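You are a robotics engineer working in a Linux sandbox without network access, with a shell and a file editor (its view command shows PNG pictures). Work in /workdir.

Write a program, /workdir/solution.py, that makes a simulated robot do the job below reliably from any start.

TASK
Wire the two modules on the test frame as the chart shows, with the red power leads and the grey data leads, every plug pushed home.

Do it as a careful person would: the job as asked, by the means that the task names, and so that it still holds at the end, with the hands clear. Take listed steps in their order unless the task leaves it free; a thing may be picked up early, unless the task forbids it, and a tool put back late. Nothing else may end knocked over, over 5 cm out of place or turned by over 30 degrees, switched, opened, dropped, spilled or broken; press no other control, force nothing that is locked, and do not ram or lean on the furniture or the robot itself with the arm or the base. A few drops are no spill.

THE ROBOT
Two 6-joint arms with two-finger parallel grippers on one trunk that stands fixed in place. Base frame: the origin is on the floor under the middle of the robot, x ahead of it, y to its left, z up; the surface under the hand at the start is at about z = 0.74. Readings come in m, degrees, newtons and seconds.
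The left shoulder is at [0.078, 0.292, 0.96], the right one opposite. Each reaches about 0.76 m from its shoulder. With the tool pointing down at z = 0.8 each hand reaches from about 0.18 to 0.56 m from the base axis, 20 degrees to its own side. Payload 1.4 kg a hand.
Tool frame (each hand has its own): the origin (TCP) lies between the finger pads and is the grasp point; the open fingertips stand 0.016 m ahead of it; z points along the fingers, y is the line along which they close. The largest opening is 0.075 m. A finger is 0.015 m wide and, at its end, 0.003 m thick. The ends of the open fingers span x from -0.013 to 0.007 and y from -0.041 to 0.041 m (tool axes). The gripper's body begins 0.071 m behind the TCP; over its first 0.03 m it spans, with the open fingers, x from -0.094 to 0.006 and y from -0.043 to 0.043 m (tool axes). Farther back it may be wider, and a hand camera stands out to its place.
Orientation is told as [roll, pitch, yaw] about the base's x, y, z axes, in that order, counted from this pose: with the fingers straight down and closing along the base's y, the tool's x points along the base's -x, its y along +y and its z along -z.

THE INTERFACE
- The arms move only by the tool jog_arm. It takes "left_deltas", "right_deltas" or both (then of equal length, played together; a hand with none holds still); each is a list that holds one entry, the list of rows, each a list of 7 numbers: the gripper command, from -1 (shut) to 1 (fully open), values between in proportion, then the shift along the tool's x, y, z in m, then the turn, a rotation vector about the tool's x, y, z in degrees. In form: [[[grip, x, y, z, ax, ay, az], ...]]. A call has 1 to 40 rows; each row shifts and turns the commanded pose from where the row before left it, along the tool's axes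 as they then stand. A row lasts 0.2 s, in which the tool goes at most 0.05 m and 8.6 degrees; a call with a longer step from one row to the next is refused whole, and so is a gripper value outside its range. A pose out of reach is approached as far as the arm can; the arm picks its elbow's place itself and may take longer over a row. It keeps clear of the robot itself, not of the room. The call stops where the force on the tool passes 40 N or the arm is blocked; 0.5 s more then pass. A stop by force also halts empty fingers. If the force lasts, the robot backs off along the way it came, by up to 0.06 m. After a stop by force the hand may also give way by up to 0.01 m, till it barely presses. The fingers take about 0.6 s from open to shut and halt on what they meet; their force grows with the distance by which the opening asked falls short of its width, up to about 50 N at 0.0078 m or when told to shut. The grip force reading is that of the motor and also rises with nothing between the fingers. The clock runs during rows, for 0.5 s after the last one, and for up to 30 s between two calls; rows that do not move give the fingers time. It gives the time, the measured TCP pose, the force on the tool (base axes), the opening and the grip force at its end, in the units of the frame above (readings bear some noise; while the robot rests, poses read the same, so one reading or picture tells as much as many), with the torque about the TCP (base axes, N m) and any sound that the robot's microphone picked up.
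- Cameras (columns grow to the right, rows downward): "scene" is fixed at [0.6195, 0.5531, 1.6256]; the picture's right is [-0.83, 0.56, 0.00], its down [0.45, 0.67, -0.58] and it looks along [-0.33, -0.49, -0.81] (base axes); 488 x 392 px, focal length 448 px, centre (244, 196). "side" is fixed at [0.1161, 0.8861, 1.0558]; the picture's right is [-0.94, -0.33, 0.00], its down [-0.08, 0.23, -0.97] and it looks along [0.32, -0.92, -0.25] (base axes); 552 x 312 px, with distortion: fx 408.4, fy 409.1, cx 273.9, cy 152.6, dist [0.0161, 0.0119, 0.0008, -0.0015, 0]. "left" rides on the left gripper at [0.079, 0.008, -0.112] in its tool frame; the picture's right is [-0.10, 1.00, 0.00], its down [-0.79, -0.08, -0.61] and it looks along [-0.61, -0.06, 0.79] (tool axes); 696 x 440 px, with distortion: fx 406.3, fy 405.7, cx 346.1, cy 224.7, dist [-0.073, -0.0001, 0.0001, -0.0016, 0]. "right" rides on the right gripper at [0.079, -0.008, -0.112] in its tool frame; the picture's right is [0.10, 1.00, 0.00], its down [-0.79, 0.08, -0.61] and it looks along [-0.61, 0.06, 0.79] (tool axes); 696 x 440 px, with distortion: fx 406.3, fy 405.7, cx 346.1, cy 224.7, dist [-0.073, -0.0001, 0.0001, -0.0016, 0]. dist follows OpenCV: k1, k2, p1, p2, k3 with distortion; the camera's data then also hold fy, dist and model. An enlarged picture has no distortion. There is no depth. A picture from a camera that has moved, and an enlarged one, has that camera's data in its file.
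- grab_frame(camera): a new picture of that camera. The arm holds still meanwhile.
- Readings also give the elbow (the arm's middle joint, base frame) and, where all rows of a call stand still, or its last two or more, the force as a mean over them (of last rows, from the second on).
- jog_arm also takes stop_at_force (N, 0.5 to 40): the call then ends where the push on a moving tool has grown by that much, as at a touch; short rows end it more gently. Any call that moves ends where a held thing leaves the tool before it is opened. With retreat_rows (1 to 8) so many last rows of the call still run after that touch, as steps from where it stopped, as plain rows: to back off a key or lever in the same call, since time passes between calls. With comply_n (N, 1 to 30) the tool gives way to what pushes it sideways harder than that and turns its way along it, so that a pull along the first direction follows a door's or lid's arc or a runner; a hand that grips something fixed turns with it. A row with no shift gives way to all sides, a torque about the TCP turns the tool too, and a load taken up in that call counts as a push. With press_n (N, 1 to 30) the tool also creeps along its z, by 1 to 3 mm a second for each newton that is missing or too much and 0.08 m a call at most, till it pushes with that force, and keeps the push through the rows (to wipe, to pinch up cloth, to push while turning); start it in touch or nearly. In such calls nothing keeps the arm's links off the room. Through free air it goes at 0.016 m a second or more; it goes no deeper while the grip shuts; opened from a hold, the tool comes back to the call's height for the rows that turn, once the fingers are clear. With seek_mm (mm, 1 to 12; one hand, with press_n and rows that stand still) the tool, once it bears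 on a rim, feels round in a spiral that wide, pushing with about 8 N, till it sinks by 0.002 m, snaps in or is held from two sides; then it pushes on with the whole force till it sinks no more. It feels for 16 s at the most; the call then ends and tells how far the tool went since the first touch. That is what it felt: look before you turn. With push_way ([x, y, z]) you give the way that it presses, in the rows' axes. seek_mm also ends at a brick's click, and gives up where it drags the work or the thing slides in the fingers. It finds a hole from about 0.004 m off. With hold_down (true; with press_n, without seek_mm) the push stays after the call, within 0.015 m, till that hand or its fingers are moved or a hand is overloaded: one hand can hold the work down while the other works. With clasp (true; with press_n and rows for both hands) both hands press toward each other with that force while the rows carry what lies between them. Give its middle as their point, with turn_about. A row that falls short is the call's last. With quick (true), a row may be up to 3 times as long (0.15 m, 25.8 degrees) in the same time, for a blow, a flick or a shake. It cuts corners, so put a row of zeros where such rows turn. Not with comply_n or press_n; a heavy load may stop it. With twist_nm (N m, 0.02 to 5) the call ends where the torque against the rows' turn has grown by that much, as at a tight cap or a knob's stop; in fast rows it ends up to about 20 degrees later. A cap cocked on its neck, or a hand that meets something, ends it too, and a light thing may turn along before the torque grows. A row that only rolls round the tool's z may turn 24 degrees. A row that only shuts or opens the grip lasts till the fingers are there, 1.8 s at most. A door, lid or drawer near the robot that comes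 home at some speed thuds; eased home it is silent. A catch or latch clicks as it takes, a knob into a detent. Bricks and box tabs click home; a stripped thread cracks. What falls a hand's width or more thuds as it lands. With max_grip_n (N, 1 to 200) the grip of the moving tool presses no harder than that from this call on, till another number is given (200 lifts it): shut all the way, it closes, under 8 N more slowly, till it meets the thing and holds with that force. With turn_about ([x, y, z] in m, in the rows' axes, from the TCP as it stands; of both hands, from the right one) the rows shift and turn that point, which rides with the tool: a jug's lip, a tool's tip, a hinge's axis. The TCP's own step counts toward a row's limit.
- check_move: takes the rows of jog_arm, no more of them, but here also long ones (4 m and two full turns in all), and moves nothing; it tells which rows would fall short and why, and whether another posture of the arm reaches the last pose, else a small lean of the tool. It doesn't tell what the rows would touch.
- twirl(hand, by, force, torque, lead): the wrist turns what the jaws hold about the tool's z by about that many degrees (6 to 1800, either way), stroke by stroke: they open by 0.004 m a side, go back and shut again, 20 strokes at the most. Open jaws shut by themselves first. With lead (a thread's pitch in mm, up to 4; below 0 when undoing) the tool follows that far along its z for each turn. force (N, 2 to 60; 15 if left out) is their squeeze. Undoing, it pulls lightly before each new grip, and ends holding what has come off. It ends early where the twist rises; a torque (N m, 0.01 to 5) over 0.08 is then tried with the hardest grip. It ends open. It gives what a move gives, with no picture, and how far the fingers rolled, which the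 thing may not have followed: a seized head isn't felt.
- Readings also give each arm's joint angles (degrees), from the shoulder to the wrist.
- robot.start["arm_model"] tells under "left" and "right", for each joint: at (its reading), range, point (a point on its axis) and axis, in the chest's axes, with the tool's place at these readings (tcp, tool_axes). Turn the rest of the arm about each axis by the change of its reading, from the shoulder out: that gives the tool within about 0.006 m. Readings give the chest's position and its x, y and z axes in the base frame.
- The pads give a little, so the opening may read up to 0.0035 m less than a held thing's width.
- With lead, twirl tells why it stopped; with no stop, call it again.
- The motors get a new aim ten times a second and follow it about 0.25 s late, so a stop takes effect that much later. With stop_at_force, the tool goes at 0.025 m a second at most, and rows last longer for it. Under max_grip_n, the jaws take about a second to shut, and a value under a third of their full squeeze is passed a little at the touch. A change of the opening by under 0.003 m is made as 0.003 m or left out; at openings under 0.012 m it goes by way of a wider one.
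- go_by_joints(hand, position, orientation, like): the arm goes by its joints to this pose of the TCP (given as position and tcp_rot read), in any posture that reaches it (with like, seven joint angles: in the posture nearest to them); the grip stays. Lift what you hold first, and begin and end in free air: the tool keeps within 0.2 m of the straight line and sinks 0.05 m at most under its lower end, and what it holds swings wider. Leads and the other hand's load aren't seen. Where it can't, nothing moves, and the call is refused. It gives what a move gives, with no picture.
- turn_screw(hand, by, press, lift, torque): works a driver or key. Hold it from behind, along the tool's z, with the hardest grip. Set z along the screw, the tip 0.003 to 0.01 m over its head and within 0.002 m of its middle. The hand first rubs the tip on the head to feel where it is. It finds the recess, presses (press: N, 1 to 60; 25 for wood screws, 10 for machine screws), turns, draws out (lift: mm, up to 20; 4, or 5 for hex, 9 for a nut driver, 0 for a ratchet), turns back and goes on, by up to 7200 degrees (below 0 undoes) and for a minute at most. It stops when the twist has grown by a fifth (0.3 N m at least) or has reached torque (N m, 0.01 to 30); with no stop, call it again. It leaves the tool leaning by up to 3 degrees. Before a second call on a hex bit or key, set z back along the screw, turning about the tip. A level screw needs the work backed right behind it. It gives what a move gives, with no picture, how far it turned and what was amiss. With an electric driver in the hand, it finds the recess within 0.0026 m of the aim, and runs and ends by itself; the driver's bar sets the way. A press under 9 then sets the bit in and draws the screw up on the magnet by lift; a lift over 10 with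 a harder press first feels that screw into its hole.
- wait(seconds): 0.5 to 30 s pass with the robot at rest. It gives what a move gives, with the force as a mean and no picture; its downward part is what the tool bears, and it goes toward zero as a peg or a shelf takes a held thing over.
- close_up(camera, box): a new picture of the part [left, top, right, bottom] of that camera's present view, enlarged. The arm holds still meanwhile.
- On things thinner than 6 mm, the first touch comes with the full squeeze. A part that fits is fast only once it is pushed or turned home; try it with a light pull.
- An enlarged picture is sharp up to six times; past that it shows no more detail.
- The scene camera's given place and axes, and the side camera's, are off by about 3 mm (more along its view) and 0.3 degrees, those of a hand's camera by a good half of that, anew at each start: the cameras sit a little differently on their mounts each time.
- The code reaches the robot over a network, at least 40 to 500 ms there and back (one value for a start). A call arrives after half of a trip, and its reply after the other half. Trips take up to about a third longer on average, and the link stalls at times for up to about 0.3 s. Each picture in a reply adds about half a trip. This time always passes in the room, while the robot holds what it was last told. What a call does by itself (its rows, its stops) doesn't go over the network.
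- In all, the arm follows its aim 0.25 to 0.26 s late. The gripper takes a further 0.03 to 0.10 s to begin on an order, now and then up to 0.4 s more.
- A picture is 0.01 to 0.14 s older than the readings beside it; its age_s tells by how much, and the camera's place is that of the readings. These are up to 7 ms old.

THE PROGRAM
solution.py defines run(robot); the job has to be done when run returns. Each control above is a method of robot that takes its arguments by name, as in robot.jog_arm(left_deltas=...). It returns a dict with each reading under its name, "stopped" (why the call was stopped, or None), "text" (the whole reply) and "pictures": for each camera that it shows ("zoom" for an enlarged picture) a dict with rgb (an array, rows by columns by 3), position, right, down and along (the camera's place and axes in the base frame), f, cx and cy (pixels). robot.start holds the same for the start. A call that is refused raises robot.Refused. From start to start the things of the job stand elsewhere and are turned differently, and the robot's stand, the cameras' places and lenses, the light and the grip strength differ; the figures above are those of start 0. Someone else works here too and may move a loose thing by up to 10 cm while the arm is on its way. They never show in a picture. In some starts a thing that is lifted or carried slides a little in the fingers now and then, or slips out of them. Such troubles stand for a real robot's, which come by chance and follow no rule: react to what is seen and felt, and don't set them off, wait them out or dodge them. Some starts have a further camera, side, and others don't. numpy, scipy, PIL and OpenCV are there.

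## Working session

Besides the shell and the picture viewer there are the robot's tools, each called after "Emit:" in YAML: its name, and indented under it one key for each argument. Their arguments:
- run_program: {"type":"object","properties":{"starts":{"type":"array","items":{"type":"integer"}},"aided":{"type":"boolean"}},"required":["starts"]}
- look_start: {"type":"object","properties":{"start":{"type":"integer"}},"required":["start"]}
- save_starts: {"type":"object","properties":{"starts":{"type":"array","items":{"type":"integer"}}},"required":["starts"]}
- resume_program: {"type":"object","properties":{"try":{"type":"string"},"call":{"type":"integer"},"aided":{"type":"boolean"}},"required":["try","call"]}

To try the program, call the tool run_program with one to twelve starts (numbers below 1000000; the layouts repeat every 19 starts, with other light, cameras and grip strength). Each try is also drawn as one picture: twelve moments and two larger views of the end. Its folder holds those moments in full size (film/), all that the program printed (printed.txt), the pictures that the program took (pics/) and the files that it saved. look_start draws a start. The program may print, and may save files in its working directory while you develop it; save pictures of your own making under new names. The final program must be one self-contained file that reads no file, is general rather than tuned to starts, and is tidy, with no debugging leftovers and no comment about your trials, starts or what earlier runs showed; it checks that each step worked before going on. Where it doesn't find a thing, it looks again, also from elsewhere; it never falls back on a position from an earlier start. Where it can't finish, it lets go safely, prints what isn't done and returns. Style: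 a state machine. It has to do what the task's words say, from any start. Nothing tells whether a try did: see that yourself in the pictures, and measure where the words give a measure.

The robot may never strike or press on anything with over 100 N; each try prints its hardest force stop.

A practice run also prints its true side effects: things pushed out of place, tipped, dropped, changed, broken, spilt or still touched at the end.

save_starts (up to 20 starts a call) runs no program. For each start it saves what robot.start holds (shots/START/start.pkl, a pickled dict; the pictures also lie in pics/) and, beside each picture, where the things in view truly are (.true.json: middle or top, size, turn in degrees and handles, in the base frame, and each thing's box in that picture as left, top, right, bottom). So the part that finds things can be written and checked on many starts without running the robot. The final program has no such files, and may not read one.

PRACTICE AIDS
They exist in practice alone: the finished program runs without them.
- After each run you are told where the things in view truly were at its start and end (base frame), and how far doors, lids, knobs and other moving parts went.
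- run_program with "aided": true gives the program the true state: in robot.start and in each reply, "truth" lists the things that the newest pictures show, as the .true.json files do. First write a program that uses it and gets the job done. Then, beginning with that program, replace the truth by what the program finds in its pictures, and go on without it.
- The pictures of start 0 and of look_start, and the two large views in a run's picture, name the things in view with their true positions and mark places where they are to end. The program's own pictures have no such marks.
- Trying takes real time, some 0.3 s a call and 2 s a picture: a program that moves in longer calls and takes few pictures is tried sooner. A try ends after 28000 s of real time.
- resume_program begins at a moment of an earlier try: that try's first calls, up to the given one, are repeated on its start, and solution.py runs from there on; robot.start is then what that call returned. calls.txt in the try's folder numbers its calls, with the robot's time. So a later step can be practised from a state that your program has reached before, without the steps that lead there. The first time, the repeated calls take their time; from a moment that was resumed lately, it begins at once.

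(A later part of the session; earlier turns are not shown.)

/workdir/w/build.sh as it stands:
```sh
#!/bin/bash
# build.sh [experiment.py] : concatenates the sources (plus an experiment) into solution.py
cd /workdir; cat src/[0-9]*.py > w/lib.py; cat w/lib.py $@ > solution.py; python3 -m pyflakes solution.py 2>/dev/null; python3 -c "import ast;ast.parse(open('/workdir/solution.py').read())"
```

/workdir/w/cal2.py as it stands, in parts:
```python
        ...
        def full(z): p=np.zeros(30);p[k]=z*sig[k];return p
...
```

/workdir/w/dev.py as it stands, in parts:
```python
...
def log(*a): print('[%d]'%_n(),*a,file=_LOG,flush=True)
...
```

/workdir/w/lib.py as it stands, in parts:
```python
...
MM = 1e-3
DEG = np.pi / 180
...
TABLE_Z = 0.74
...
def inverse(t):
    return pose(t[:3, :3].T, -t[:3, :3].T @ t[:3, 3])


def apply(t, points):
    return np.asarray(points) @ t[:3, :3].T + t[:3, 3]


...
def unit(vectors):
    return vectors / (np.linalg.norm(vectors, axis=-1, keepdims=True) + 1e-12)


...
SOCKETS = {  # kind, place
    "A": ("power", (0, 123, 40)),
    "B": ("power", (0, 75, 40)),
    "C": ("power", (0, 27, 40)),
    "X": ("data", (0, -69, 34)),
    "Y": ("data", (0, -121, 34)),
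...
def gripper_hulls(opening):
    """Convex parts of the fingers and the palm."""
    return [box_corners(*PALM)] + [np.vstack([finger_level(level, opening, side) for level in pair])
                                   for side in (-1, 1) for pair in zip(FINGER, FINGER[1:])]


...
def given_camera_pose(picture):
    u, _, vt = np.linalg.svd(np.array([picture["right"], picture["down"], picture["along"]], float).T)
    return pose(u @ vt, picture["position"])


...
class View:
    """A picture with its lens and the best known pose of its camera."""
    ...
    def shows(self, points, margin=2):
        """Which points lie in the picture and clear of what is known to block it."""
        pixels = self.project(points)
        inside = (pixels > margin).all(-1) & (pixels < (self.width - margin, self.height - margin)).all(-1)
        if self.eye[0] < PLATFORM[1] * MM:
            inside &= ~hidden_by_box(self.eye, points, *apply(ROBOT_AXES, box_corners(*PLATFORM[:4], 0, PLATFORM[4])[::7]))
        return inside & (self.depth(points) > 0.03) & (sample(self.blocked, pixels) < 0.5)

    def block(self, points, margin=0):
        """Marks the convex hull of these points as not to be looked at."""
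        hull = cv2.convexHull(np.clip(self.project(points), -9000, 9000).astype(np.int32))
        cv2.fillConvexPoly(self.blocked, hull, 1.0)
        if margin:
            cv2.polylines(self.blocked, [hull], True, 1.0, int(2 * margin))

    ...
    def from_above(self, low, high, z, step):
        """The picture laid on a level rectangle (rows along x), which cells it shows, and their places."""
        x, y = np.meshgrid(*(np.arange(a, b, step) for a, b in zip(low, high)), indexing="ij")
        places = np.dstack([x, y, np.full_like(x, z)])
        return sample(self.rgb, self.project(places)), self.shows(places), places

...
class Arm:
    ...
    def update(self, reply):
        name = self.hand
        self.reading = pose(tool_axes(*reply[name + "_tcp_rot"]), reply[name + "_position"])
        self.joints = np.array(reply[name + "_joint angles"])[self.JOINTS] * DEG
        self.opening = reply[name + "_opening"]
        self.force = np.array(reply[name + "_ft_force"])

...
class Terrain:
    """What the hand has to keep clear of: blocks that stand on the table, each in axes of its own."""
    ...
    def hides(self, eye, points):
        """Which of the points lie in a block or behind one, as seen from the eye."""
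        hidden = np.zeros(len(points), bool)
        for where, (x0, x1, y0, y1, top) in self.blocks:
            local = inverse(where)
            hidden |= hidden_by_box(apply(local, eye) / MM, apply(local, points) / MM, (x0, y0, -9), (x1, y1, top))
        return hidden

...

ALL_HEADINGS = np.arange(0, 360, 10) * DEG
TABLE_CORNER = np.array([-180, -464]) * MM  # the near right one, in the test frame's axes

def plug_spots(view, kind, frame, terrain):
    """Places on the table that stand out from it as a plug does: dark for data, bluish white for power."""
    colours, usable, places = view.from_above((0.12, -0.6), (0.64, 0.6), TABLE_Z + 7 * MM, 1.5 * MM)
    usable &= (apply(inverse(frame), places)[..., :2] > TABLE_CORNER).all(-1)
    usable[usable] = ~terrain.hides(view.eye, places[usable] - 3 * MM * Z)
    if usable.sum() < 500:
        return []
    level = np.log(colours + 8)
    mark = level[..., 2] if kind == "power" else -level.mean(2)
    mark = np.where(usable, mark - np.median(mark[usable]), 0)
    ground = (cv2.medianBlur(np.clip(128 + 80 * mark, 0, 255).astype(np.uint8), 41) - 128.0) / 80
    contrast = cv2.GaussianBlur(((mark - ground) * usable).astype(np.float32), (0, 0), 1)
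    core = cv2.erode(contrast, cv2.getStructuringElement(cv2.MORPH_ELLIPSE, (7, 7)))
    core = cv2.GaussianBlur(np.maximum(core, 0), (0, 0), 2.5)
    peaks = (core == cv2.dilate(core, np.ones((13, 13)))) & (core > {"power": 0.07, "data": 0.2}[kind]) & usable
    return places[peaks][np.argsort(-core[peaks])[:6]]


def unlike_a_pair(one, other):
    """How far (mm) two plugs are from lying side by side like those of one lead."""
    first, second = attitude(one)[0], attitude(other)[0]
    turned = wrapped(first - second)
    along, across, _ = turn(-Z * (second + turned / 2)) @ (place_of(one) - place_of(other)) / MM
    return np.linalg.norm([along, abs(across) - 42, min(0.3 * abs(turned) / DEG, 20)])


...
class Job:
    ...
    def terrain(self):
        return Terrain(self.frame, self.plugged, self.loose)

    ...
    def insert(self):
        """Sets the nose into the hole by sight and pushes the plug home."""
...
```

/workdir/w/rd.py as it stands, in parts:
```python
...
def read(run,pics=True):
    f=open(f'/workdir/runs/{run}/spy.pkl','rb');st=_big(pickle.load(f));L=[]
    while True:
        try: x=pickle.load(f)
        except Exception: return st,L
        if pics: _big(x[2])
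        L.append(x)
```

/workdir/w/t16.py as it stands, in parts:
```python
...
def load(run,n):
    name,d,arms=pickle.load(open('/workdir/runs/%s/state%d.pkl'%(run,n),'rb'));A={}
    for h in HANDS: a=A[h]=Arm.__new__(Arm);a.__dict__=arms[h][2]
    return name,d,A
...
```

View /workdir/w/a.png

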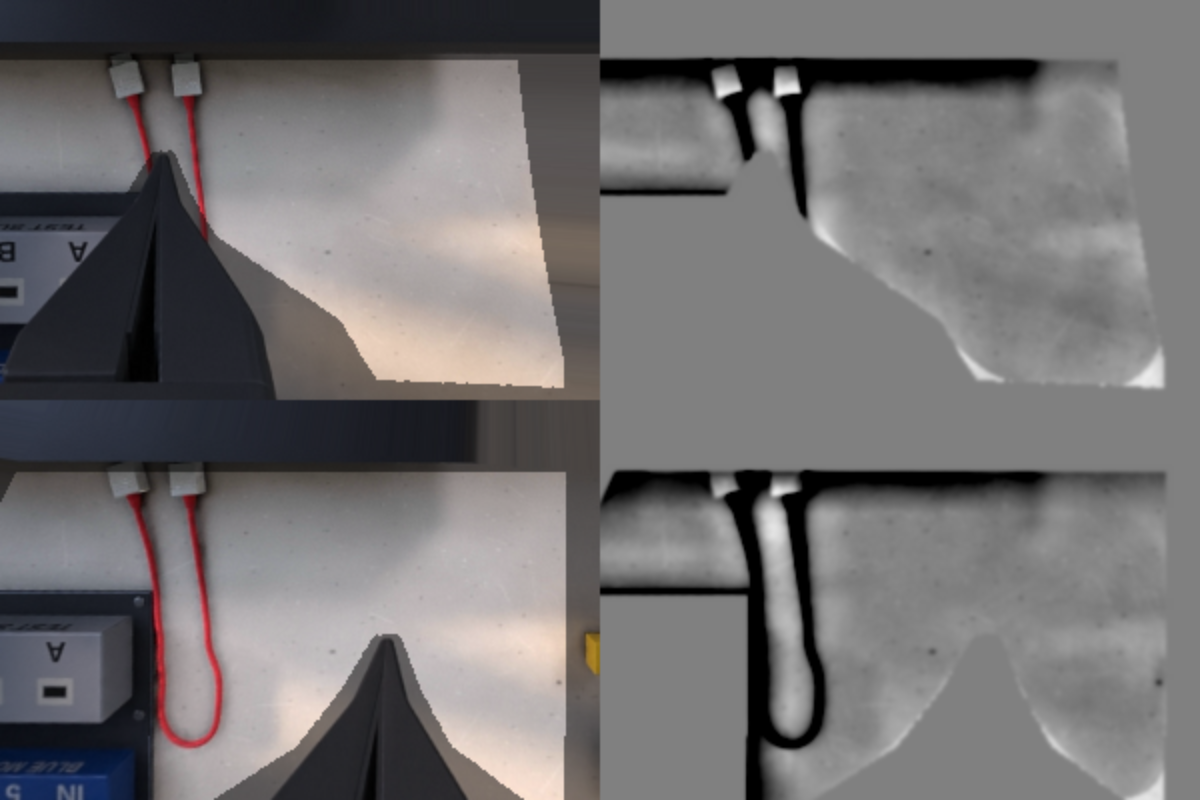

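```bash
cd /workdir && cat w/rd.py; cat > w/t61.py <<'E'
# collects survey views with truth from run 051
import sys,re,glob,os;sys.path.insert(0,'/workdir/w')
from t16 import *
out=[]
for run in sorted(glob.glob('/workdir/runs/051_start*')):
    r=os.path.basename(run);st,L=read(r,False)
    states=sorted(int(re.findall(r'state(\d+)',f)[0]) for f in glob.glob(run+'/state*.pkl'))
    hand=None;cnt=0
    for line in open(run+'/log.txt'):
        m=re.match(r'\[(\d+)\]   spots',line)
        if not m: continue
        n=int(m.group(1))
        if r.endswith('60') and n>365 or r.endswith('58') and n>430: continue
        k=max(s for s in states if s<n);_,d,A=load(r,k)
        hand=L[n-1][1]['camera'];pic=L[n-1][2]['pictures'][hand]
        a=A[hand];j=max(k for k in range(n-1) if L[k][0]=='jog_arm');a.update(L[j][2]);a.reading=given_camera_pose(pic)@inverse(a.given_mount)
        out.append(dict(run=r,n=n,pic=pic,camera=a.camera,tool=a.tool,opening=a.opening,frame=d['frame'],plugged=dict(d['plugged']),kind=SOCKETS[d['lead'][0]][0],truth=L[n-1][2].get('truth')))
print(len(out),type(out[0]['pic']['rgb']),[t for t in out[0]['truth'] if 'plug' in t['name']][0])
pickle.dump(out,open('/workdir/w/surveys.pkl','wb'))
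E
python3 w/t61.py
```

```text
import pickle,cv2
def _big(r):
    if isinstance(r,dict):
        for p in (r.get('pictures') or {}).values():
            if p['rgb'].ndim<3: p['rgb']=cv2.imdecode(p['rgb'],1)
    return r
def read(run,pics=True):
    f=open(f'/workdir/runs/{run}/spy.pkl','rb');st=_big(pickle.load(f));L=[]
    while True:
        try: x=pickle.load(f)
        except Exception: return st,L
        if pics: _big(x[2])
        L.append(x)
236 <class 'numpy.ndarray'> {'name': 'power plug', 'centre': [0.306, 0.449, 0.746], 'size': [0.02, 0.013, 0.042], 'yaw': -116.0, 'tilt': 90, 'foot_top_z': [0.74, 0.753]}
```

```bash
cd /workdir && cat > w/t62.py <<'E'
import sys;sys.path.insert(0,'/workdir/w')
from t16 import *
S=pickle.load(open('/workdir/w/surveys.pkl','rb'))
def new_spots(view, kind, frame, terrain,dbg=None):
    step=1.5*MM
    colours, shown, places = view.from_above((0.12, -0.6), (0.64, 0.6), TABLE_Z + 7 * MM, step)
    usable = shown & (apply(inverse(frame), places)[..., :2] > TABLE_CORNER).all(-1)
    usable[usable] = ~terrain.hides(view.eye, places[usable] - 3 * MM * Z)
    level = np.log(colours + 8)
    red = np.clip((level[..., 0] - level[..., 1:].max(2) - 0.3) / 0.3, 0, 1) * shown
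    offsets = np.mgrid[-12:13, -12:13].astype(np.float32)
    disc = (np.hypot(*offsets) < 12.5).astype(np.float32)
    red=red.astype(np.float32)
    amount = cv2.filter2D(red, -1, disc)
    toward = np.dstack([cv2.filter2D(red, -1, disc * each) for each in offsets]) / (amount[..., None] + 5)
    score = cv2.GaussianBlur(np.linalg.norm(toward, axis=2) * red * (amount < 130), (0, 0), 1.5)
    peaks = (score == cv2.dilate(score, np.ones((13, 13)))) & (score > 1.2)
    cells = np.argwhere(peaks)[np.argsort(-score[peaks])];sc=np.sort(-score[peaks])
    cells = np.clip(np.round(cells - 9 * unit(toward[tuple(cells.T)])).astype(int), 0, np.array(red.shape) - 1)
    ok=usable[tuple(cells.T)]
    return places[tuple(cells.T)][ok][:6],-sc[ok][:6]
tot={'old':[0,0,0],'new':[0,0,0]}
for s in S:
    if s['kind']!='power': continue
    pic=dict(s['pic']);pic['rgb']=cv2.imdecode(pic['rgb'],1)
    v=View(pic,s['camera'])
    for h in gripper_hulls(s['opening']): v.block(apply(s['tool'],h),3)
    T=Terrain(s['frame'],s['plugged'])
    tr=np.array([t['centre'] for t in s['truth'] if t['name']=='power plug' and t['centre'][2]<0.76]).reshape(-1,3)
    tr=tr[v.shows(tr)&~T.hides(v.eye,tr)] if len(tr) else tr
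    line='%s %d:'%(s['run'][4:],s['n'])
    o=plug_spots(v,'power',s['frame'],T);n,sc=new_spots(v,'power',s['frame'],T)
    for name,sp in (('old',o),('new',n)):
        D=cdist(tr[:,:2],sp[:,:2])*1e3 if len(tr) and len(sp) else np.full((len(tr),max(1,len(sp))),99.)
        hit=D.min(1)<13
        tot[name][0]+=hit.sum();tot[name][1]+=(~hit).sum();tot[name][2]+=len(sp)-hit.sum()
        line+=' %s %s/%d'%(name,[('%d:%.0f'%(d.argmin(),d.min()) if h else '-') for d,h in zip(D,hit)],len(sp))
    if '-' in line or len(n)>len(tr): print(line.replace("'",''),sc)
print(tot)
E
python3 w/t62.py | tail -70
```

```text
start60 328: old []/0 new []/1 [1.4]
start60 330: old [-, -]/4 new [1:2, 0:3]/2 [3.3 3.3]
start60 335: old [-, -]/4 new [0:1, 1:3]/3 [3.4 3.4 1.6]
start60 340: old []/0 new []/1 [1.4]
start61 199: old [2:4, 3:3, 1:4, 0:5]/6 new [1:4, 2:5, -, 0:3]/3 [3.7 3.5 3.5]
start61 271: old [2:4, 1:5, 0:5]/6 new [1:3, 0:3, 2:3]/4 [3.5 3.5 3.4 1.4]
start61 402: old [0:4, 1:4]/6 new [1:1, 0:3]/3 [3.6 3.5 3.4]
start61 460: old [0:7]/3 new [0:6]/3 [3.4 3.2 2. ]
start62 198: old [1:2, 0:2]/5 new [0:5, 1:4]/3 [3.5 3.4 1.7]
start62 205: old [3:1, 2:1, 1:5, 0:8]/6 new [1:3, -, 0:2, -]/3 [3.4 3.3 1.3]
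start64 180: old [1:9, 0:9, -]/6 new [0:4, 1:3, -]/5 [3.4 3.4 2.2 2.1 2.1]
start64 257: old [1:11, 0:10, 2:10]/4 new [0:5, 1:7, 2:5]/4 [3.3 3.3 3.1 1.3]
start64 386: old [1:11, 0:9]/3 new [0:6, 1:4]/3 [3.4 3.4 1.4]
start64 445: old []/1 new []/1 [3.3]
start66 183: old [-]/4 new [0:6]/3 [3.4 1.7 1.4]
start66 189: old [4:3, 3:1, 2:2, 0:3]/6 new [2:6, 3:6, 0:3, 1:3]/5 [3.7 3.6 3.4 3.4 1.4]
start66 313: old [-, 0:7]/5 new [1:5, 0:6]/6 [4.  3.4 2.9 2.  1.9 1.6]
start66 320: old [-, 1:2, 3:2, 2:10]/6 new [-, 2:5, 1:3, 0:8]/6 [4.6 3.7 3.4 2.6 2.  1.8]
start66 327: old [3:4, 0:2, 4:6, 1:6]/6 new [-, 2:4, 1:3, 0:11]/6 [4.4 3.7 3.5 3.3 2.8 2.1]
start66 347: old [-, 0:9]/5 new [1:4, 0:7]/6 [4.  3.4 2.8 2.  1.9 1.7]
start66 354: old [-, 0:5, 3:3, 2:10]/6 new [-, 2:4, 1:2, 0:11]/6 [4.7 3.6 3.4 2.6 2.  1.9]
start66 360: old [3:4, 0:4, 4:5, 1:7]/6 new [-, 2:5, 1:1, 0:9]/6 [4.6 3.7 3.5 3.2 3.1 2.2]
start66 379: old [-, 0:9]/5 new [1:5, 0:7]/6 [3.9 3.4 2.9 2.1 1.8 1.6]
start66 386: old [-, 0:2, 3:2, 2:10]/6 new [-, 2:5, 1:3, 0:8]/6 [4.5 3.7 3.4 2.5 2.  1.9]
start66 393: old [3:4, 0:2, 4:5, 1:7]/6 new [-, 2:4, 1:1, 0:12]/6 [4.4 3.8 3.5 3.2 3.1 2.2]
start66 451: old [1:2, 2:1, 0:1]/5 new [2:5, 1:5, 0:6]/6 [4.6 3.8 3.3 2.  1.8 1.4]
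start66 546: old [1:4, -]/2 new [0:3, -]/2 [3.4 1.5]
start66 554: old [0:1, -]/6 new [0:3, -]/2 [3.4 1.6]
start66 558: old [-]/2 new [-]/1 [1.5]
start66 633: old []/6 new []/2 [1.7 1.3]
start66 726: old [0:4]/2 new [1:5]/2 [3.8 3.3]
start66 738: old []/3 new []/1 [1.3]
start66 890: old [0:3]/2 new [1:3]/3 [3.8 3.3 2.6]
start66 902: old []/6 new []/1 [1.4]
start66 989: old []/1 new []/2 [3.5 2. ]
start66 992: old [1:4]/4 new [0:6]/2 [3.5 1.9]
start66 1022: old [-]/1 new [0:5]/2 [3.5 2. ]
start66 1025: old [2:5]/5 new [0:5]/2 [3.6 1.8]
start66 1055: old [-]/1 new [0:3]/2 [3.5 2. ]
start66 1058: old [2:4]/4 new [0:5]/2 [3.5 1.9]
start67 208: old [-, -]/5 new [1:12, 0:12]/4 [3.3 3.3 1.8 1.5]
start67 215: old [-, -, 0:11, 3:11]/6 new [0:11, 3:12, 1:8, 2:8]/4 [3.5 3.3 3.1 2.4]
start67 239: old [-, -, 0:10]/5 new [1:12, 2:11, 0:9]/4 [3.4 3.4 3.3 1.7]
start67 246: old [-, -]/4 new [0:11, 1:12]/2 [3.6 2.6]
start67 252: old [-, -, -]/3 new [-, -, -]/5 [3.3 3.3 1.6 1.3 1.3]
start67 310: old [-, -]/6 new [-, 0:13]/3 [3.3 3.2 1.7]
start67 316: old [-, -]/4 new [0:11, 1:12]/2 [3.6 2.1]
start67 322: old [-, -]/3 new [-, -]/3 [3.5 3.4 1.6]
start67 385: old [-, -, 2:11]/6 new [0:12, 1:12, 2:8]/4 [3.4 3.4 3.3 1.7]
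start67 515: old [-, -]/6 new [-, 2:10]/4 [4.4 3.3 3.2 1.7]
start67 533: old [-, 1:11]/5 new [1:13, 2:12]/3 [4.5 3.4 3.3]
start67 591: old []/3 new []/1 [4.4]
start68 219: old []/3 new []/6 [2.4 2.3 2.3 1.9 1.9 1.6]
start68 284: old [0:3]/2 new [0:5]/6 [3.1 2.4 2.1 2.  1.9 1.6]
start68 382: old []/0 new []/3 [3.2 1.4 1.3]
start69 171: old [1:3, 0:4]/5 new [0:7, 1:7]/3 [3.5 3.5 1.7]
start69 252: old [0:2]/2 new [0:6]/2 [3.6 1.7]
start69 384: old []/1 new []/2 [2.1 1.7]
start70 369: old [2:2, 1:3, 0:2]/3 new [0:4, 1:2, 2:2]/4 [3.4 3.4 3.4 1.2]
start70 389: old [2:2, 1:3, 0:2]/4 new [1:4, 0:3, 2:2]/4 [3.5 3.4 3.4 1.2]
start70 409: old [2:2, 1:3, 0:3]/3 new [0:4, 2:3, 1:2]/4 [3.4 3.4 3.4 1.2]
start70 481: old [1:2, 0:3, 2:4]/4 new [0:3, 1:2, 2:3]/4 [3.4 3.4 3.4 1.3]
start72 198: old [0:2, 1:2]/3 new [1:5, 0:5]/6 [3.3 3.3 2.2 1.8 1.8 1.5]
start72 204: old [0:4, 1:3, 2:4, 3:5]/5 new [1:4, 0:3, -, 2:9]/6 [3.4 3.4 2.2 2.  2.  1.7]
start72 270: old [0:2]/2 new [2:8]/6 [2.2 2.1 2.1 2.  1.9 1.9]
start72 274: old [0:4, 1:4, 2:1]/5 new [0:4, 1:3, -]/6 [3.4 3.3 2.2 2.2 2.1 2.1]
start72 358: old []/0 new []/3 [1.9 1.7 1.6]
start72 360: old [0:5, 1:3]/3 new [0:2, 1:2]/6 [3.4 3.3 2.2 2.  1.8 1.7]
start72 455: old [0:2]/1 new [0:4]/2 [3.4 1.3]
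{'old': [np.int64(172), np.int64(47), np.int64(399)], 'new': [np.int64(196), np.int64(23), np.int64(158)]}
```

```bash
cd /workdir && python3 - <<'E'
import re
p='src/80_find.py';s=open(p).read()
a=s.index('def plug_spots');b=s.index('def unlike_a_pair')
s=s[:a]+'''def peaks_of(score, least):
    """The cells at which a map peaks above the least, the highest first."""
    peaks = (score == cv2.dilate(score, np.ones((13, 13)))) & (score > least)
    return np.argwhere(peaks)[np.argsort(-score[peaks])]


def blobs(mark, usable, least):
    """The cells round which a patch of a plug's size stands out from its ground."""
    mark = np.where(usable, mark - np.median(mark[usable]), 0)
    ground = (cv2.medianBlur(np.clip(128 + 80 * mark, 0, 255).astype(np.uint8), 41) - 128.0) / 80
    contrast = cv2.GaussianBlur(((mark - ground) * usable).astype(np.float32), (0, 0), 1)
    core = cv2.erode(contrast, cv2.getStructuringElement(cv2.MORPH_ELLIPSE, (7, 7)))
    return peaks_of(cv2.GaussianBlur(np.maximum(core, 0), (0, 0), 2.5), least)


def cable_ends(cable):
    """The cells just beyond the ends of the lines in a map."""
    offsets = np.mgrid[-RAD:RAD+1, -RAD:RAD+1].astype(np.float32)
    disc = np.float32(np.hypot(*offsets) < RAD+.5)
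    amount = cv2.filter2D(cable, -1, disc)
    inward = np.dstack([cv2.filter2D(cable, -1, disc * each) for each in offsets]) / (amount[..., None] + 5)
    cells = peaks_of(cv2.GaussianBlur(np.linalg.norm(inward, axis=2) * cable * (amount < 11*RAD), (0, 0), 1.5), LEAST*RAD/12)
    return np.clip(np.round(cells - 9 * unit(inward[tuple(cells.T)])), 0, np.subtract(cable.shape, 1)).astype(int)


def plug_spots(view, kind, frame, terrain):
    """Likely places of plugs on the table: dark patches for data; ends of red cables and white patches for power."""
    colours, shown, places = view.from_above((0.12, -0.6), (0.64, 0.6), TABLE_Z + 7 * MM, 1.5 * MM)
    usable = shown & (apply(inverse(frame), places)[..., :2] > TABLE_CORNER).all(-1)
    usable[usable] = ~terrain.hides(view.eye, places[usable] - 3 * MM * Z)
    if usable.sum() < 500:
        return []
    level = np.log(colours + 8)
    if kind == "data":
        cells = blobs(-level.mean(2), usable, 0.2)
    else:
        red = level[..., 0] - level[..., 1:].max(2)
        cable = np.clip((red - np.median(red[usable])) / 0.3 - 1, 0, 1) * shown
        cells = np.vstack([cable_ends(np.float32(cable)), blobs(level[..., 2], usable, 0.07)])
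    spots = []
    for cell in map(tuple, cells):
        if usable[cell] and all(np.linalg.norm(places[cell] - spot) > 16 * MM for spot in spots):
            spots.append(places[cell])
    return spots


'''+s[b:]
s=s.replace('ALL_HEADINGS =','RAD,LEAST=12,2.2\nALL_HEADINGS =')
open(p,'w').write(s)
E
w/build.sh; cat > w/t62.py <<'E'
import sys;sys.path.insert(0,'/workdir/w')
from t16 import *
import lib
S=pickle.load(open('/workdir/w/surveys.pkl','rb'))
for kind,lib.RAD,lib.LEAST in (('data',12,2),('power',12,2.2),('power',9,2.0),('power',7,1.8)):
  ranks=[];bad=[]
  for s in S:
    if s['kind']!=kind: continue
    pic=dict(s['pic']);pic['rgb']=cv2.imdecode(pic['rgb'],1)
    v=View(pic,s['camera'])
    for h in gripper_hulls(s['opening']): v.block(apply(s['tool'],h),3)
    T=Terrain(s['frame'],s['plugged'])
    tr=np.array([t['centre'] for t in s['truth'] if t['name']==kind+' plug' and t['centre'][2]<0.76]).reshape(-1,3)
    tr=tr[v.shows(tr,12)&~T.hides(v.eye,tr)] if len(tr) else tr
    if not len(tr): continue
    sp=np.array(plug_spots(v,kind,s['frame'],T)).reshape(-1,3)
    D=cdist(tr[:,:2],sp[:,:2])*1e3 if len(sp) else np.full((len(tr),1),99.)
    r=[max(0,d.argmin()-len(tr)+1) if d.min()<16 else 9 for d in D];ranks+=r
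    if max(r)>1: bad.append('%s/%d%s'%(s['run'][-2:],s['n'],[int(x) for x in r]))
  print(kind,lib.RAD,np.bincount(ranks),' '.join(bad))
E
python3 w/t62.py
```

```text
data 12 [137   3   1   0   0   0   0   0   0  28] 61/101[9, 0, 0] 62/41[0, 9, 9, 9] 62/109[9, 9] 62/113[9, 9, 0] 62/469[9, 9] 62/473[9, 0] 64/38[9, 0, 9, 0] 64/99[9, 0] 64/123[9, 9, 0] 64/589[9, 0] 64/614[9, 9] 64/632[9, 9] 70/37[9, 9, 9] 70/110[9, 0, 0] 70/122[9, 0, 0] 70/134[9, 0, 0] 70/146[9, 0, 0] 71/40[2, 0, 0]
power 12 [193   7   3   1   0   0   0   0   0   7] 66/320[9, 0, 0, 0] 66/327[2, 0, 0, 0] 66/354[9, 0, 0, 0] 66/360[2, 0, 0, 0] 66/386[9, 0, 0, 0] 66/393[3, 0, 0, 0] 66/546[0, 9] 66/554[0, 9] 66/558[9] 67/316[0, 9] 72/204[0, 0, 2, 0]
power 9 [197   5   3   0   0   0   0   0   0   6] 66/320[9, 0, 0, 0] 66/327[2, 0, 0, 0] 66/354[9, 0, 0, 0] 66/360[2, 0, 0, 0] 66/386[9, 0, 0, 0] 66/393[2, 0, 0, 0] 66/546[0, 9] 66/554[0, 9] 66/558[9]
power 7 [197   6   3   1   0   0   1   0   0   3] 66/320[9, 0, 0, 0] 66/327[2, 0, 0, 0] 66/354[6, 0, 0, 0] 66/360[2, 0, 0, 0] 66/386[9, 0, 0, 0] 66/393[2, 0, 0, 0] 66/554[0, 9] 72/274[0, 0, 3]
```

```bash
cd /workdir && python3 - <<'E'
p='src/80_find.py';s=open(p).read()
s=s.replace('RAD,LEAST=12,2.2\n','').replace('[-RAD:RAD+1, -RAD:RAD+1]','[-9:10, -9:10]').replace('RAD+.5','9.5').replace('11*RAD','100').replace('LEAST*RAD/12','1.5')
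open(p,'w').write(s)
E
w/build.sh; w/m 3 0.6 runs/051_start62/v041.jpg runs/051_start62/v109.jpg runs/051_start62/v113.jpg runs/051_start70/v037.jpg runs/051_start64/v614.jpg runs/051_start61/v101.jpg
```

```text
(no output)
```

View /workdir/w/a.png

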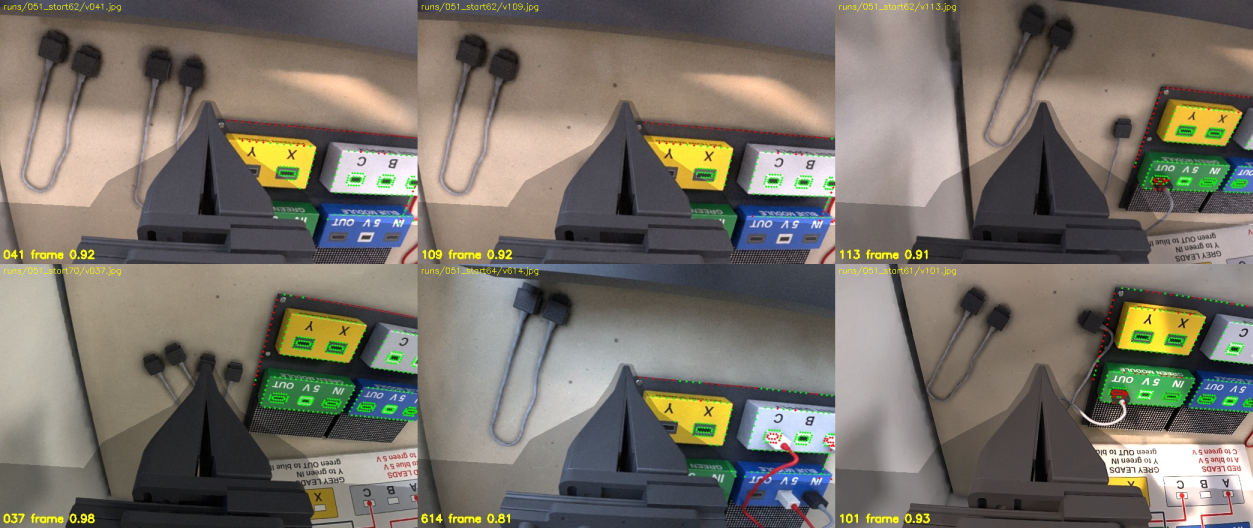

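```bash
cd /workdir && cat > w/t63.py <<'E'
import sys;sys.path.insert(0,'/workdir/w')
from t16 import *
S=pickle.load(open('/workdir/w/surveys.pkl','rb'))
for s in S:
    if (s['run'][-2:],s['n']) not in [('62',41),('62',109),('70',37),('64',614),('61',101)]: continue
    pic=dict(s['pic']);pic['rgb']=cv2.imdecode(pic['rgb'],1)
    v=View(pic,s['camera'])
    for h in gripper_hulls(s['opening']): v.block(apply(s['tool'],h),3)
    T=Terrain(s['frame'],s['plugged']);kind='data'
    tr=np.array([t['centre'] for t in s['truth'] if t['name']==kind+' plug' and t['centre'][2]<0.76]).reshape(-1,3)
    sp=np.array(plug_spots(v,kind,s['frame'],T)).reshape(-1,3)
    print(s['run'],s['n'],(tr[:,:2]*1e3).round().tolist(),(sp[:,:2]*1e3).round().tolist())
E
python3 w/t63.py; grep -A12 '^\[41\]   spots' runs/051_start62/log.txt
```

```text
051_start61 101 [[418.0, -200.0], [426.0, -342.0], [405.0, -378.0]] [[410.0, -216.0], [414.0, -338.0], [390.0, -377.0], [573.0, -189.0], [464.0, -189.0], [534.0, -188.0]]
051_start62 41 [[214.0, -214.0], [209.0, -256.0], [211.0, -343.0], [197.0, -383.0]] [[200.0, -213.0], [195.0, -338.0], [192.0, -260.0], [179.0, -383.0]]
051_start62 109 [[345.0, -222.0], [211.0, -343.0], [197.0, -383.0]] [[195.0, -336.0], [179.0, -384.0]]
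051_start64 614 [[194.0, -381.0], [184.0, -417.0]] [[174.0, -371.0], [174.0, -401.0], [173.0, -317.0], [173.0, -281.0], [174.0, -15.0], [174.0, -245.0]]
051_start70 37 [[502.0, -219.0], [492.0, -266.0], [480.0, -316.0], [503.0, -351.0]] [[485.0, -222.0], [482.0, -362.0], [456.0, -321.0], [467.0, -267.0], [557.0, -189.0], [411.0, -185.0]]
[41]   spots [[-120, -200], [-124, -324], [-127, -248], [-140, -369]] 0.2s
[42]   plug [-108.6 -204.6    5.6] [172.    2.3  -0.2] 0.99 110 0.7s true d[3.5 2.5 0.4] yaw 172 tilt 90
[42]   plug [-108.6 -204.5    5. ] [172.    0.4  -1.1] 0.96 114 0.1s true d[3.5 2.4 1. ] yaw 172 tilt 90
[43]   plug [-112.7 -333.6    6.1] [160.3  -0.    1.1] 0.98 115 0.8s true d[ 5.   2.5 -0.1] yaw 161 tilt 90
[43]   plug [-112.7 -333.4    6.5] [160.3   0.    2.3] 0.93 111 0.2s true d[ 5.   2.3 -0.5] yaw 161 tilt 90
[44]   plug [-114.4 -246.3    5.1] [172.1   0.4  -0.8] 0.95 106 0.7s true d[4.4 2.2 0.9] yaw 172 tilt 90
[44]   plug [-114.4 -246.2    5.5] [172.1   1.   -0.5] 0.92 102 0.1s true d[4.4 2.1 0.5] yaw 172 tilt 90
[45]   plug [-126.8 -373.7    5.2] [160.   -0.9   2.7] 0.93 105 0.9s true d[5.2 2.6 0.8] yaw 161 tilt 90
[45]   plug [-126.8 -373.6    5.3] [160.   -0.9   2.7] 0.93 105 0.1s true d[5.2 2.5 0.7] yaw 161 tilt 90
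[45]   pick [-108.6 -204.5    5. ] others [[-113.0, -333.0], [-114.0, -246.0], [-127.0, -374.0]]
[46] inspect right 
[48]   plug [-107.5 -204.6    5.4] [171.9  -3.3   0.5] 0.93 108 0.7s true d[2.4 2.5 0.6] yaw 172 tilt 90
[48]   plug [-106.8 -204.5    4.3] [171.6   3.9  -0.9] 0.91 106 0.1s true d[1.8 2.4 1.7] yaw 172 tilt 90
```

```bash
cd /workdir && cat > w/t64.py <<'E'
import sys;sys.path.insert(0,'/workdir/w')
from t16 import *
ims=[]
for k,kind in ((1,'power'),(4,'power'),(15,'power'),(16,'power'),(1,'data'),(11,'data'),(13,'data'),(9,'power')):
    st=pickle.load(open('/workdir/shots/%d/start.pkl'%k,'rb'))
    import json
    best=None
    T=json.load(open('/workdir/shots/%d/pics/000_scene.true.json'%k))
    T=T if isinstance(T,list) else T.get('things',T)
    P=np.array([t['centre'] for t in T if t['name']==kind+' plug'])
    c=P.mean(0)
    row=[]
    for cam in ('scene','left' if kind=='power' else 'right'):
        v=View(st['pictures'][cam]);col,sh,pl=v.from_above((c[0]-.06,c[1]-.14),(c[0]+.24,c[1]+.14),0.744,0.001)
        im=np.clip(col[::-1,::-1,::-1]*150/np.percentile(col,70),0,255).astype(np.uint8)[:299,:279].copy()*sh[::-1,::-1,None][:299,:279];cv2.putText(im,'%d %s'%(k,cam),(5,15),0,.5,(0,255,255),1);row.append(im)
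    ims.append(row[0])
cv2.imwrite('/workdir/w/a.png',np.vstack([np.hstack(ims[:4]),np.hstack(ims[4:])]))
E
python3 w/t64.py; w/s 051 61 68 70
```

```text
== 051_start61
32 S d(-102,-169,h30,t1,r0)q0l10 H80(9,13) pv53 pr71 H32(-5,17) t4.4 * F-1.2 OK:green OUT
99 S d(-4,-189,h71,t4,r-0)q9l99 slide107 d(10,-202,h83,t4,r3)q0l0 H86(12,13) pv122 pr142 H20(-2,20) t4.0 * F-0.3 OK:X
166 G <pop> pr173 H26(-5,14) f6.7 t6.3 * F-0.4 OK:blue IN
197 S p(52,217,h5,t-3,r-0)q0l0 H89(9,10) lay_out213 pv218 pr239 H10(-3,20) t4.6 * F-0.1 OK:A
269 S p(-20,276,h-39,t-3,r7)q0l20 H69(7,16) pv284 pr300 H18(-3,21) t6.1 * F-1.5 OK:C
326 G <pop> pr333 H19(-3,12) t5.6 * F-0.3 OK:green 5 V
365 G <pop> pr372 H18(-3,11) t1.9 * F-0.2 OK:C
400 S p(-18,330,h-16,t-3,r-0)q0l20 H70(7,17) pv414 pr430 H21(-3,22) t4.0 * F-0.4 OK:blue 5 V
458 S p(67,251,h-37,t2,r0)q0l5 H85(9,12) pv471 pr490 H10(-2,20) t4.2 * F-0.3 OK:A
518 S d(6,-332,h-31,t2,r-0)q0l25 H64(6,15) pv533 pr549 H16(-4,18) t4.2 * F-0.4 OK:Y
577 S d(15,-302,h55,t7,r0)q0l30 H59(5,16) pv590 pr605 H27(-2,19) t6.0 * F-0.4 OK:green IN
631 V green OUT=None green OUT=None
635 G press_again640 OK:green OUT
645 V green OUT=None green OUT=None green 5 V=0.5 Y=0.4 green IN=0.3 blue IN=0.7 C=1.0 blue 5 V=0.1 A=0.6 finish664 END665
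== 051_start68
32 S d(-8,-205,h12,t2,r1)q0l15 H77(9,14) lay_out48 !!49:row 6 (right hand): the held thing left the tool; the comma!!
52 S d(1,-246,h13,t3,r0)q0l25 H66(6,16) lay_out68 pv73 pr89 H18(-4,19) t4.4 * F-0.2 OK:green OUT
113 S d(15,-198,h18,t1,r90)q3l-5 H95(12,10) pv128 pr150 H24(-10,12) t4.8 * F-0.3 OK:X
178 G <pop> pr185 H17(-2,11) t2.2 * F-0.3 OK:blue IN
217 S p(-117,216,h-29,t1,r0)q0l15 H78(6,15) pv238 pr256 H17(-5,20) t4.2 * F-0.6 OK:A
282 S p(-53,231,h-26,t-1,r0)q0l10 H80(7,14) pv300 pr318 H20(-4,20) t6.5 * F-0.3 OK:green 5 V
344 G <pop> pr350 H18(-3,13) t4.7 * F-0.1 OK:C
380 S p(-97,315,h-36,t-2,r0)q0l30 H55(2,17) pv396 pr411 H19(-5,19) t4.7 * F-0.4 OK:blue 5 V
435 S p(51,230,h-29,t1,r4)q0l10 H80(7,13) pv448 pr467 H9(-4,20) t4.0 * F0.0 OK:A
491 S d(-26,-315,h37,t2,r1)q0l35 H59(6,18) pv506 pr521 H19(-3,20) t2.1 * F-0.0 OK:Y
545 S d(6,-322,h55,t1,r1)q0l35 H56(4,19) pv558 pr573 H25(-5,19) t3.9 * F-0.3 OK:green IN
597 V green OUT=0.3 green 5 V=0.4 Y=1.5 Y=0.7 green IN=0.3 blue IN=0.7 C=1.0 blue 5 V=0.1 A=0.8 finish616 END617
== 051_start70
35 S d(81,-209,h-7,t1,r1)q0l5 H93(12,11) lay_out51 pv56 pr76 H10(-1,17) t6.5 * F0.0 OK:green OUT
108 S d(47,-334,h160,t2,r1)q9l99 slide116 !!116:no clear grasp of the plug!!
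120 S d(47,-335,h160,t1,r1)q9l99 slide128 !!128:no clear grasp of the plug!!
132 S d(47,-335,h160,t2,r1)q9l99 slide140 !!140:no clear grasp of the plug!!
144 S
150 G <pop> lay_out156 pr161 H23(-3,12) t4.4 * F-0.4 OK:green OUT
193 S d(-14,-275,h-9,t-2,r91)q3l30 H60(2,15) pv208 pr224 H22(-9,13) t7.0 * F0.0 OK:X
250 G <pop> pr257 H19(-2,12) t6.4 F3.6 * H-0.2 OK:blue IN
283 S p(-127,189,h7,t-3,r0)q0l10 H80(8,14) pv302 pr321 H12(-3,21) t6.1 * F-0.5 OK:A
347 S p(-38,212,h-16,t-3,r30)q9l99 slide355 !!363:isn't where it was seen!!
367 S p(-38,212,h-16,t-3,r30)q9l99 slide375 !!383:isn't where it was seen!!
387 S p(-38,212,h-16,t-3,r30)q9l99 slide395 !!403:isn't where it was seen!!
407 S
413 G <pop> lay_out419 pr424 H69(2,16) pv431 pr447 H20(-6,20) t4.8 * F-0.1 OK:A
479 S p(-25,298,h-45,t-2,r77)q3l10 H74(7,14) pv494 pr512 H12(-5,18) t4.6 * F-0.0 OK:C
536 G <pop> pr543 H20(-3,12) t6.7 * F-0.2 OK:green 5 V
567 G <pop> pr574 H18(-3,11) t4.0 * F-0.2 OK:C
600 S p(-16,365,h-38,t-3,r0)q0l30 H54(4,17) pv614 pr629 H21(-4,20) t5.1 * F-0.2 OK:blue 5 V
655 S p(81,258,h-43,t3,r0)q0l10 H81(10,13) pv675 pr694 H10(-2,22) t4.9 * F-0.3 OK:A
720 S d(49,-260,h-155,t0,r1)q9l99 slide728 !!728:no clear grasp of the plug!!
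732 S d(49,-259,h-156,t2,r179)q9l99 slide739 !!739:no clear grasp of the plug!!
743 S d(49,-259,h-156,t1,r178)q9l99 slide750 !!750:no clear grasp of the plug!!
754 S d(50,-260,h-156,t1,r-2)q9l99 slide761 !!761:no clear grasp of the plug!!
765 S d(47,-335,h159,t2,r1)q9l99 slide772 !!772:no clear grasp of the plug!!
776 S d(49,-260,h-156,t1,r-1)q9l99 slide783 !!783:no clear grasp of the plug!!
787 S d(47,-335,h159,t2,r1)q9l99 slide794 !!794:no clear grasp of the plug!!
798 S d(50,-260,h-155,t-1,r-1)q9l99 slide805 !!805:no clear grasp of the plug!!
809 S d(46,-335,h159,t2,r1)q9l99 slide816 !!816:no clear grasp of the plug!!
820 S d(50,-259,h-155,t1,r1)q9l99 slide827 !!827:no clear grasp of the plug!!
831 S d(47,-334,h159,t2,r1)q9l99 slide838 !!838:no clear grasp of the plug!! finish842 END843
```

View /workdir/w/a.png

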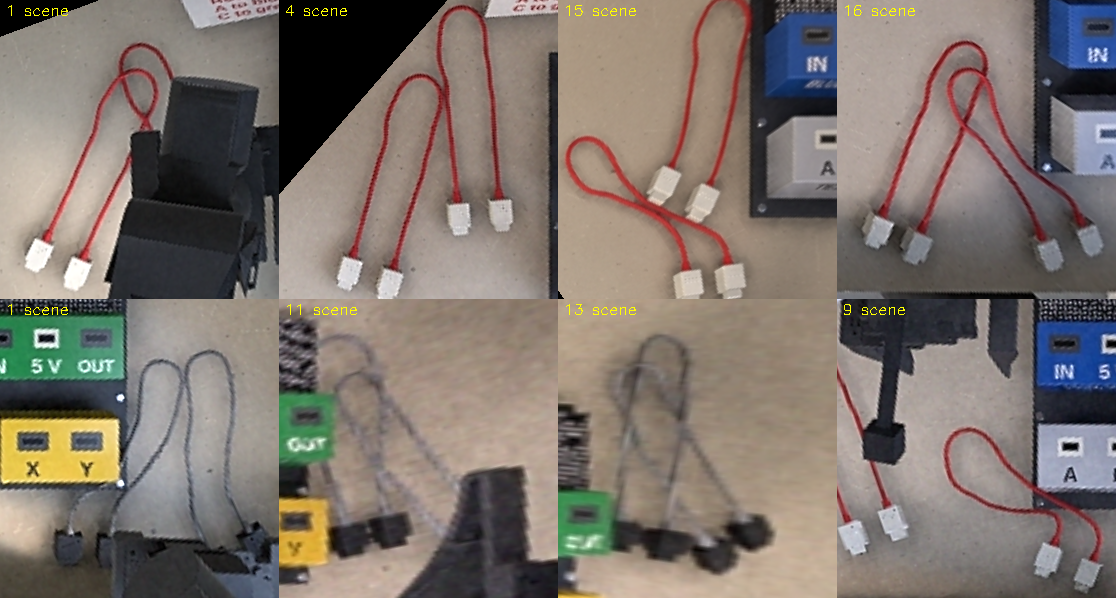

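```bash
cd /workdir && cat > w/t65.py <<'E'
import re,glob,sys,numpy as np
rows=[]
for f in sorted(glob.glob('/workdir/runs/%s_start*/sum.txt'%sys.argv[1])):
    s=open(f).read()
    for m in re.finditer(r'\((-?[\d.]+),(-?[\d.]+)\) (\* )?t(-?[\d.]+),(-?[\d.]+),(-?[\d.]+)\|(-?\d*)((?: \*| [FH]-?[\d.]+\|-?\d*)*)',s):
        x0,y0,snap,x,y,h,true,rest=m.groups()
        ok=bool(snap) or '*' in rest
        rows.append((ok,float(x),float(y),float(h),true,rest,f.split('start')[1][:2]))
G=np.array([r[1:4] for r in rows if r[0]]);print(len(G),np.percentile(G,[0,5,50,95,100],axis=0))
for r in rows:
    if not r[0] or r[5].count('|')>1: print(r)
E
python3 w/t65.py 051; python3 - <<'E'
import sys;sys.path.insert(0,'/workdir/w')
from t16 import *
_,d,A=load('051_start66',32);print(A['left'].limits.T/DEG,A['right'].limits.T/DEG)
E
```

```text
113 [[-2.   -0.9   0.6 ]
 [-1.6  -0.2   1.5 ]
 [-1.1   0.1   4.5 ]
 [-0.42  0.64  6.64]
 [ 0.    0.9   7.2 ]]
(False, 0.3, 0.4, 7.7, '8', '', '58')
(False, -2.1, -0.6, 7.6, '8', '', '58')
(False, -1.4, -0.7, 7.4, '8', '', '60')
(False, -1.2, 1.0, 6.3, '8', ' F6.2|8 H6.2|8', '62')
(True, -0.9, 0.0, 5.9, '8', ' F6.0|8 H4.8|7 * H-1.9|0', '62')
(False, -3.3, 0.3, 5.4, '6', ' F3.9|4 H2.7|4 H1.6|3', '62')
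(False, -0.5, 0.8, 7.3, '8', '', '64')
(False, -1.0, -0.0, 7.4, '7', '', '64')
(False, -1.5, 0.5, 7.3, '8', '', '64')
(False, 0.6, 0.4, 7.4, '8', '', '64')
(False, 0.3, -0.0, 7.4, '8', '', '64')
(False, 1.1, 1.2, 7.7, '8', '', '64')
(False, 0.6, 0.0, 4.8, '5', ' F1.5|2 H1.2|2 H1.1|2', '66')
(False, -3.6, -0.3, 6.5, '6', ' F3.4|4 H-9.9|-1 H-3.9|-1', '66')
(False, -1.9, -1.6, 7.8, '8', '', '66')
(False, -1.3, -5.9, 7.3, '8', '', '67')
(True, -1.2, 0.5, 6.2, '7', ' F2.1|3 * H-1.2|0', '67')
(False, 0.7, 0.8, 7.4, '8', '', '69')
(True, -0.6, -0.1, 6.4, '7', ' F3.6|4 * H-0.2|0', '70')
(True, -1.1, 0.0, 4.2, '5', ' F1.4|2 * H0.6|1', '71')
[[-148.  -88.   42.  -88.    2. -118.]
 [ 173.  118.  175.   88.  178.  118.]] [[-148.  -88.   42.  -88.    2. -118.]
 [ 173.  118.  175.   88.  178.  118.]]
```

```bash
cd /workdir && w/s 051 66 67 | cut -c1-330
```

```text
== 051_start66
32 S d(-77,-193,h25,t1,r0)q0l5 H86(8,13) pv48 pr68 H19(-5,17) t6.4 * F-0.2 OK:green OUT
94 S d(13,-212,h11,t1,r0)q0l-5 H96(11,10) pv109 pr128 H34(0,19) t4.8 F1.5 H1.2 H1.1 pr154 H29(0,20) f6.8 t6.7 * F-0.2 OK:blue IN
180 S p(-119,111,h-21,t-4,r-1)q0l5 H85(9,13) pv204 pr223 H27(-4,21) t6.5 F3.4 H-9.9 H-3.9 pr254 H97(2,14) pv261 pr280 H34(-9,21) f33.4 pr292 H31(-9,19) f21.5 pr304 !!304:doesn't go in!! lay_down307
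311 S p(-123,215,h103,t-0,r-1)q9l99 slide333 !!341:isn't where it was seen!!
345 S p(-39,273,h-148,t25,r166)q9l99 slide365 !!373:isn't where it was seen!!
377 S p(-69,306,h29,t3,r-1)q0l35 H56(3,17) pv406 pr421 H22(-4,20) t4.2 * F-0.5 OK:A
449 S p(4,228,h42,t-3,r-9)q0l25 H72(3,18) pv464 pr480 H23(-6,23) t5.6 * F-0.4 OK:green 5 V
506 G <pop> pr512 H18(-3,12) t4.2 * F-0.2 OK:C
544 S p(-63,277,h-63,t1,r0)q0l20 H70(8,16) pv570 pr586 H28(-1,22) t3.1 * F-0.3 OK:blue 5 V
616 S
648 G <pop> lay_out655 pr661 H18(-3,12) t7.8 t4.4 * F-0.1 OK:blue 5 V
700 V blue IN=1.2 C=None C=None
706 G !!711:isn't held by its faces!!
714 V blue IN=0.9 blue 5 V=0.9 green OUT=0.5 green 5 V=0.2
723 S p(-28,318,h-26,t-5,r-1)q0l30 H71(8,16) pv751 pr768 H29(-1,21) t4.3 * F-0.6 OK:C
794 S
827 G <pop> lay_out834 pr840 H18(-4,11) t3.8 * F-0.3 OK:blue 5 V
864 V blue IN=0.8 C=None C=None
870 G !!875:isn't held by its faces!!
878 V blue IN=0.7 blue 5 V=0.5 green OUT=0.6 green 5 V=0.2
887 S p(-44,300,h-36,t-2,r0)q0l20 H70(8,15) pv915 pr932 H37(1,23) f25.8 pr944 H38(-0,25) f30.6 pr956 H40(-0,24) f39.6 pr968 H37(-0,25) f28.2 pr980 !!980:doesn't go in!! lay_down983
987 S p(-114,8,h4,t17,r146)q9l99 slide1008 !!1016:isn't where it was seen!!
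1020 S p(-113,9,h4,t16,r145)q9l99 slide1041 !!1049:isn't where it was seen!!
1053 S
1072 G <pop> lay_out1079 pr1085 H18(-6,12) (-0.2,-0.1) LIMIT END1101
== 051_start67
35 S d(-30,-228,h16,t1,r-0)q0l15 H75(8,15) pv54 pr72 H26(-5,18) t5.6 * F-0.6 OK:green OUT
102 S d(23,-247,h13,t3,r-0)q0l20 H71(7,14) pv119 pr137 H25(-6,18) t6.5 * F-0.2 OK:X
169 G <pop> pr176 H21(-6,14) f6.4 t6.3 * F-0.4 OK:blue IN
206 S p(-126,168,h11,t2,r-0)q0l15 H79(8,14) pv227 !!234:row 2 (left hand): the held thing left the tool; the comman!!
237 S p(-16,202,h13,t-3,r0)q0l10 H80(8,14) pv263 pr282 H15(-5,21) t2.2 * F-0.2 OK:A
308 S
345 G <pop> lay_out352 pr357 H22(-3,12) t3.7 * F-0.1 OK:A
383 S p(-9,275,h-56,t1,r90)q3l20 H75(7,15) pv398 pr416 H12(-6,19) t7.0 * F0.1 OK:C
446 G <pop> pr453 H19(-3,11) t6.4 * F-0.2 OK:green 5 V
478 G <pop> pr485 H17(-3,12) t3.7 * F-0.1 OK:C
513 S p(56,375,h14,t-3,r-0)q0l15 H71(7,16) pv527 <thud> !!528:row 12 (left hand): the held thing left the tool; the comma!!
531 S p(63,281,h27,t-3,r0)q0l20 H70(8,16) pv545 pr562 H16(-2,20) * t1.2 OK:blue 5 V
589 S p(97,266,h-47,t5,r-0)q0l10 H80(8,13) pv612 pr631 H13(-4,21) t4.4 * F-0.0 OK:A
657 S d(-102,-255,h-18,t1,r-0)q0l35 H65(5,18) pv674 pr690 H19(-5,18) t4.6 * F-0.1 OK:Y
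720 S d(-39,-253,h31,t1,r0)q0l20 H71(7,16) pv733 pr750 H25(-6,18) t7.3 t6.2 F2.1 * H-1.2 OK:green IN
789 V green OUT=0.3 green 5 V=0.7 Y=0.7 green IN=None green IN=None
799 G press_again804 OK:green IN
809 V green OUT=0.4 green 5 V=0.8 Y=1.0 green IN=0.4 blue IN=0.3 C=0.2 blue 5 V=1.8 blue 5 V=1.4
826 G press_again831 OK:blue 5 V
836 V blue IN=0.3 C=0.3 blue 5 V=0.8 A=1.2 green OUT=0.3 green 5 V=0.7 Y=1.0 green IN=0.4 finish853 END854
```

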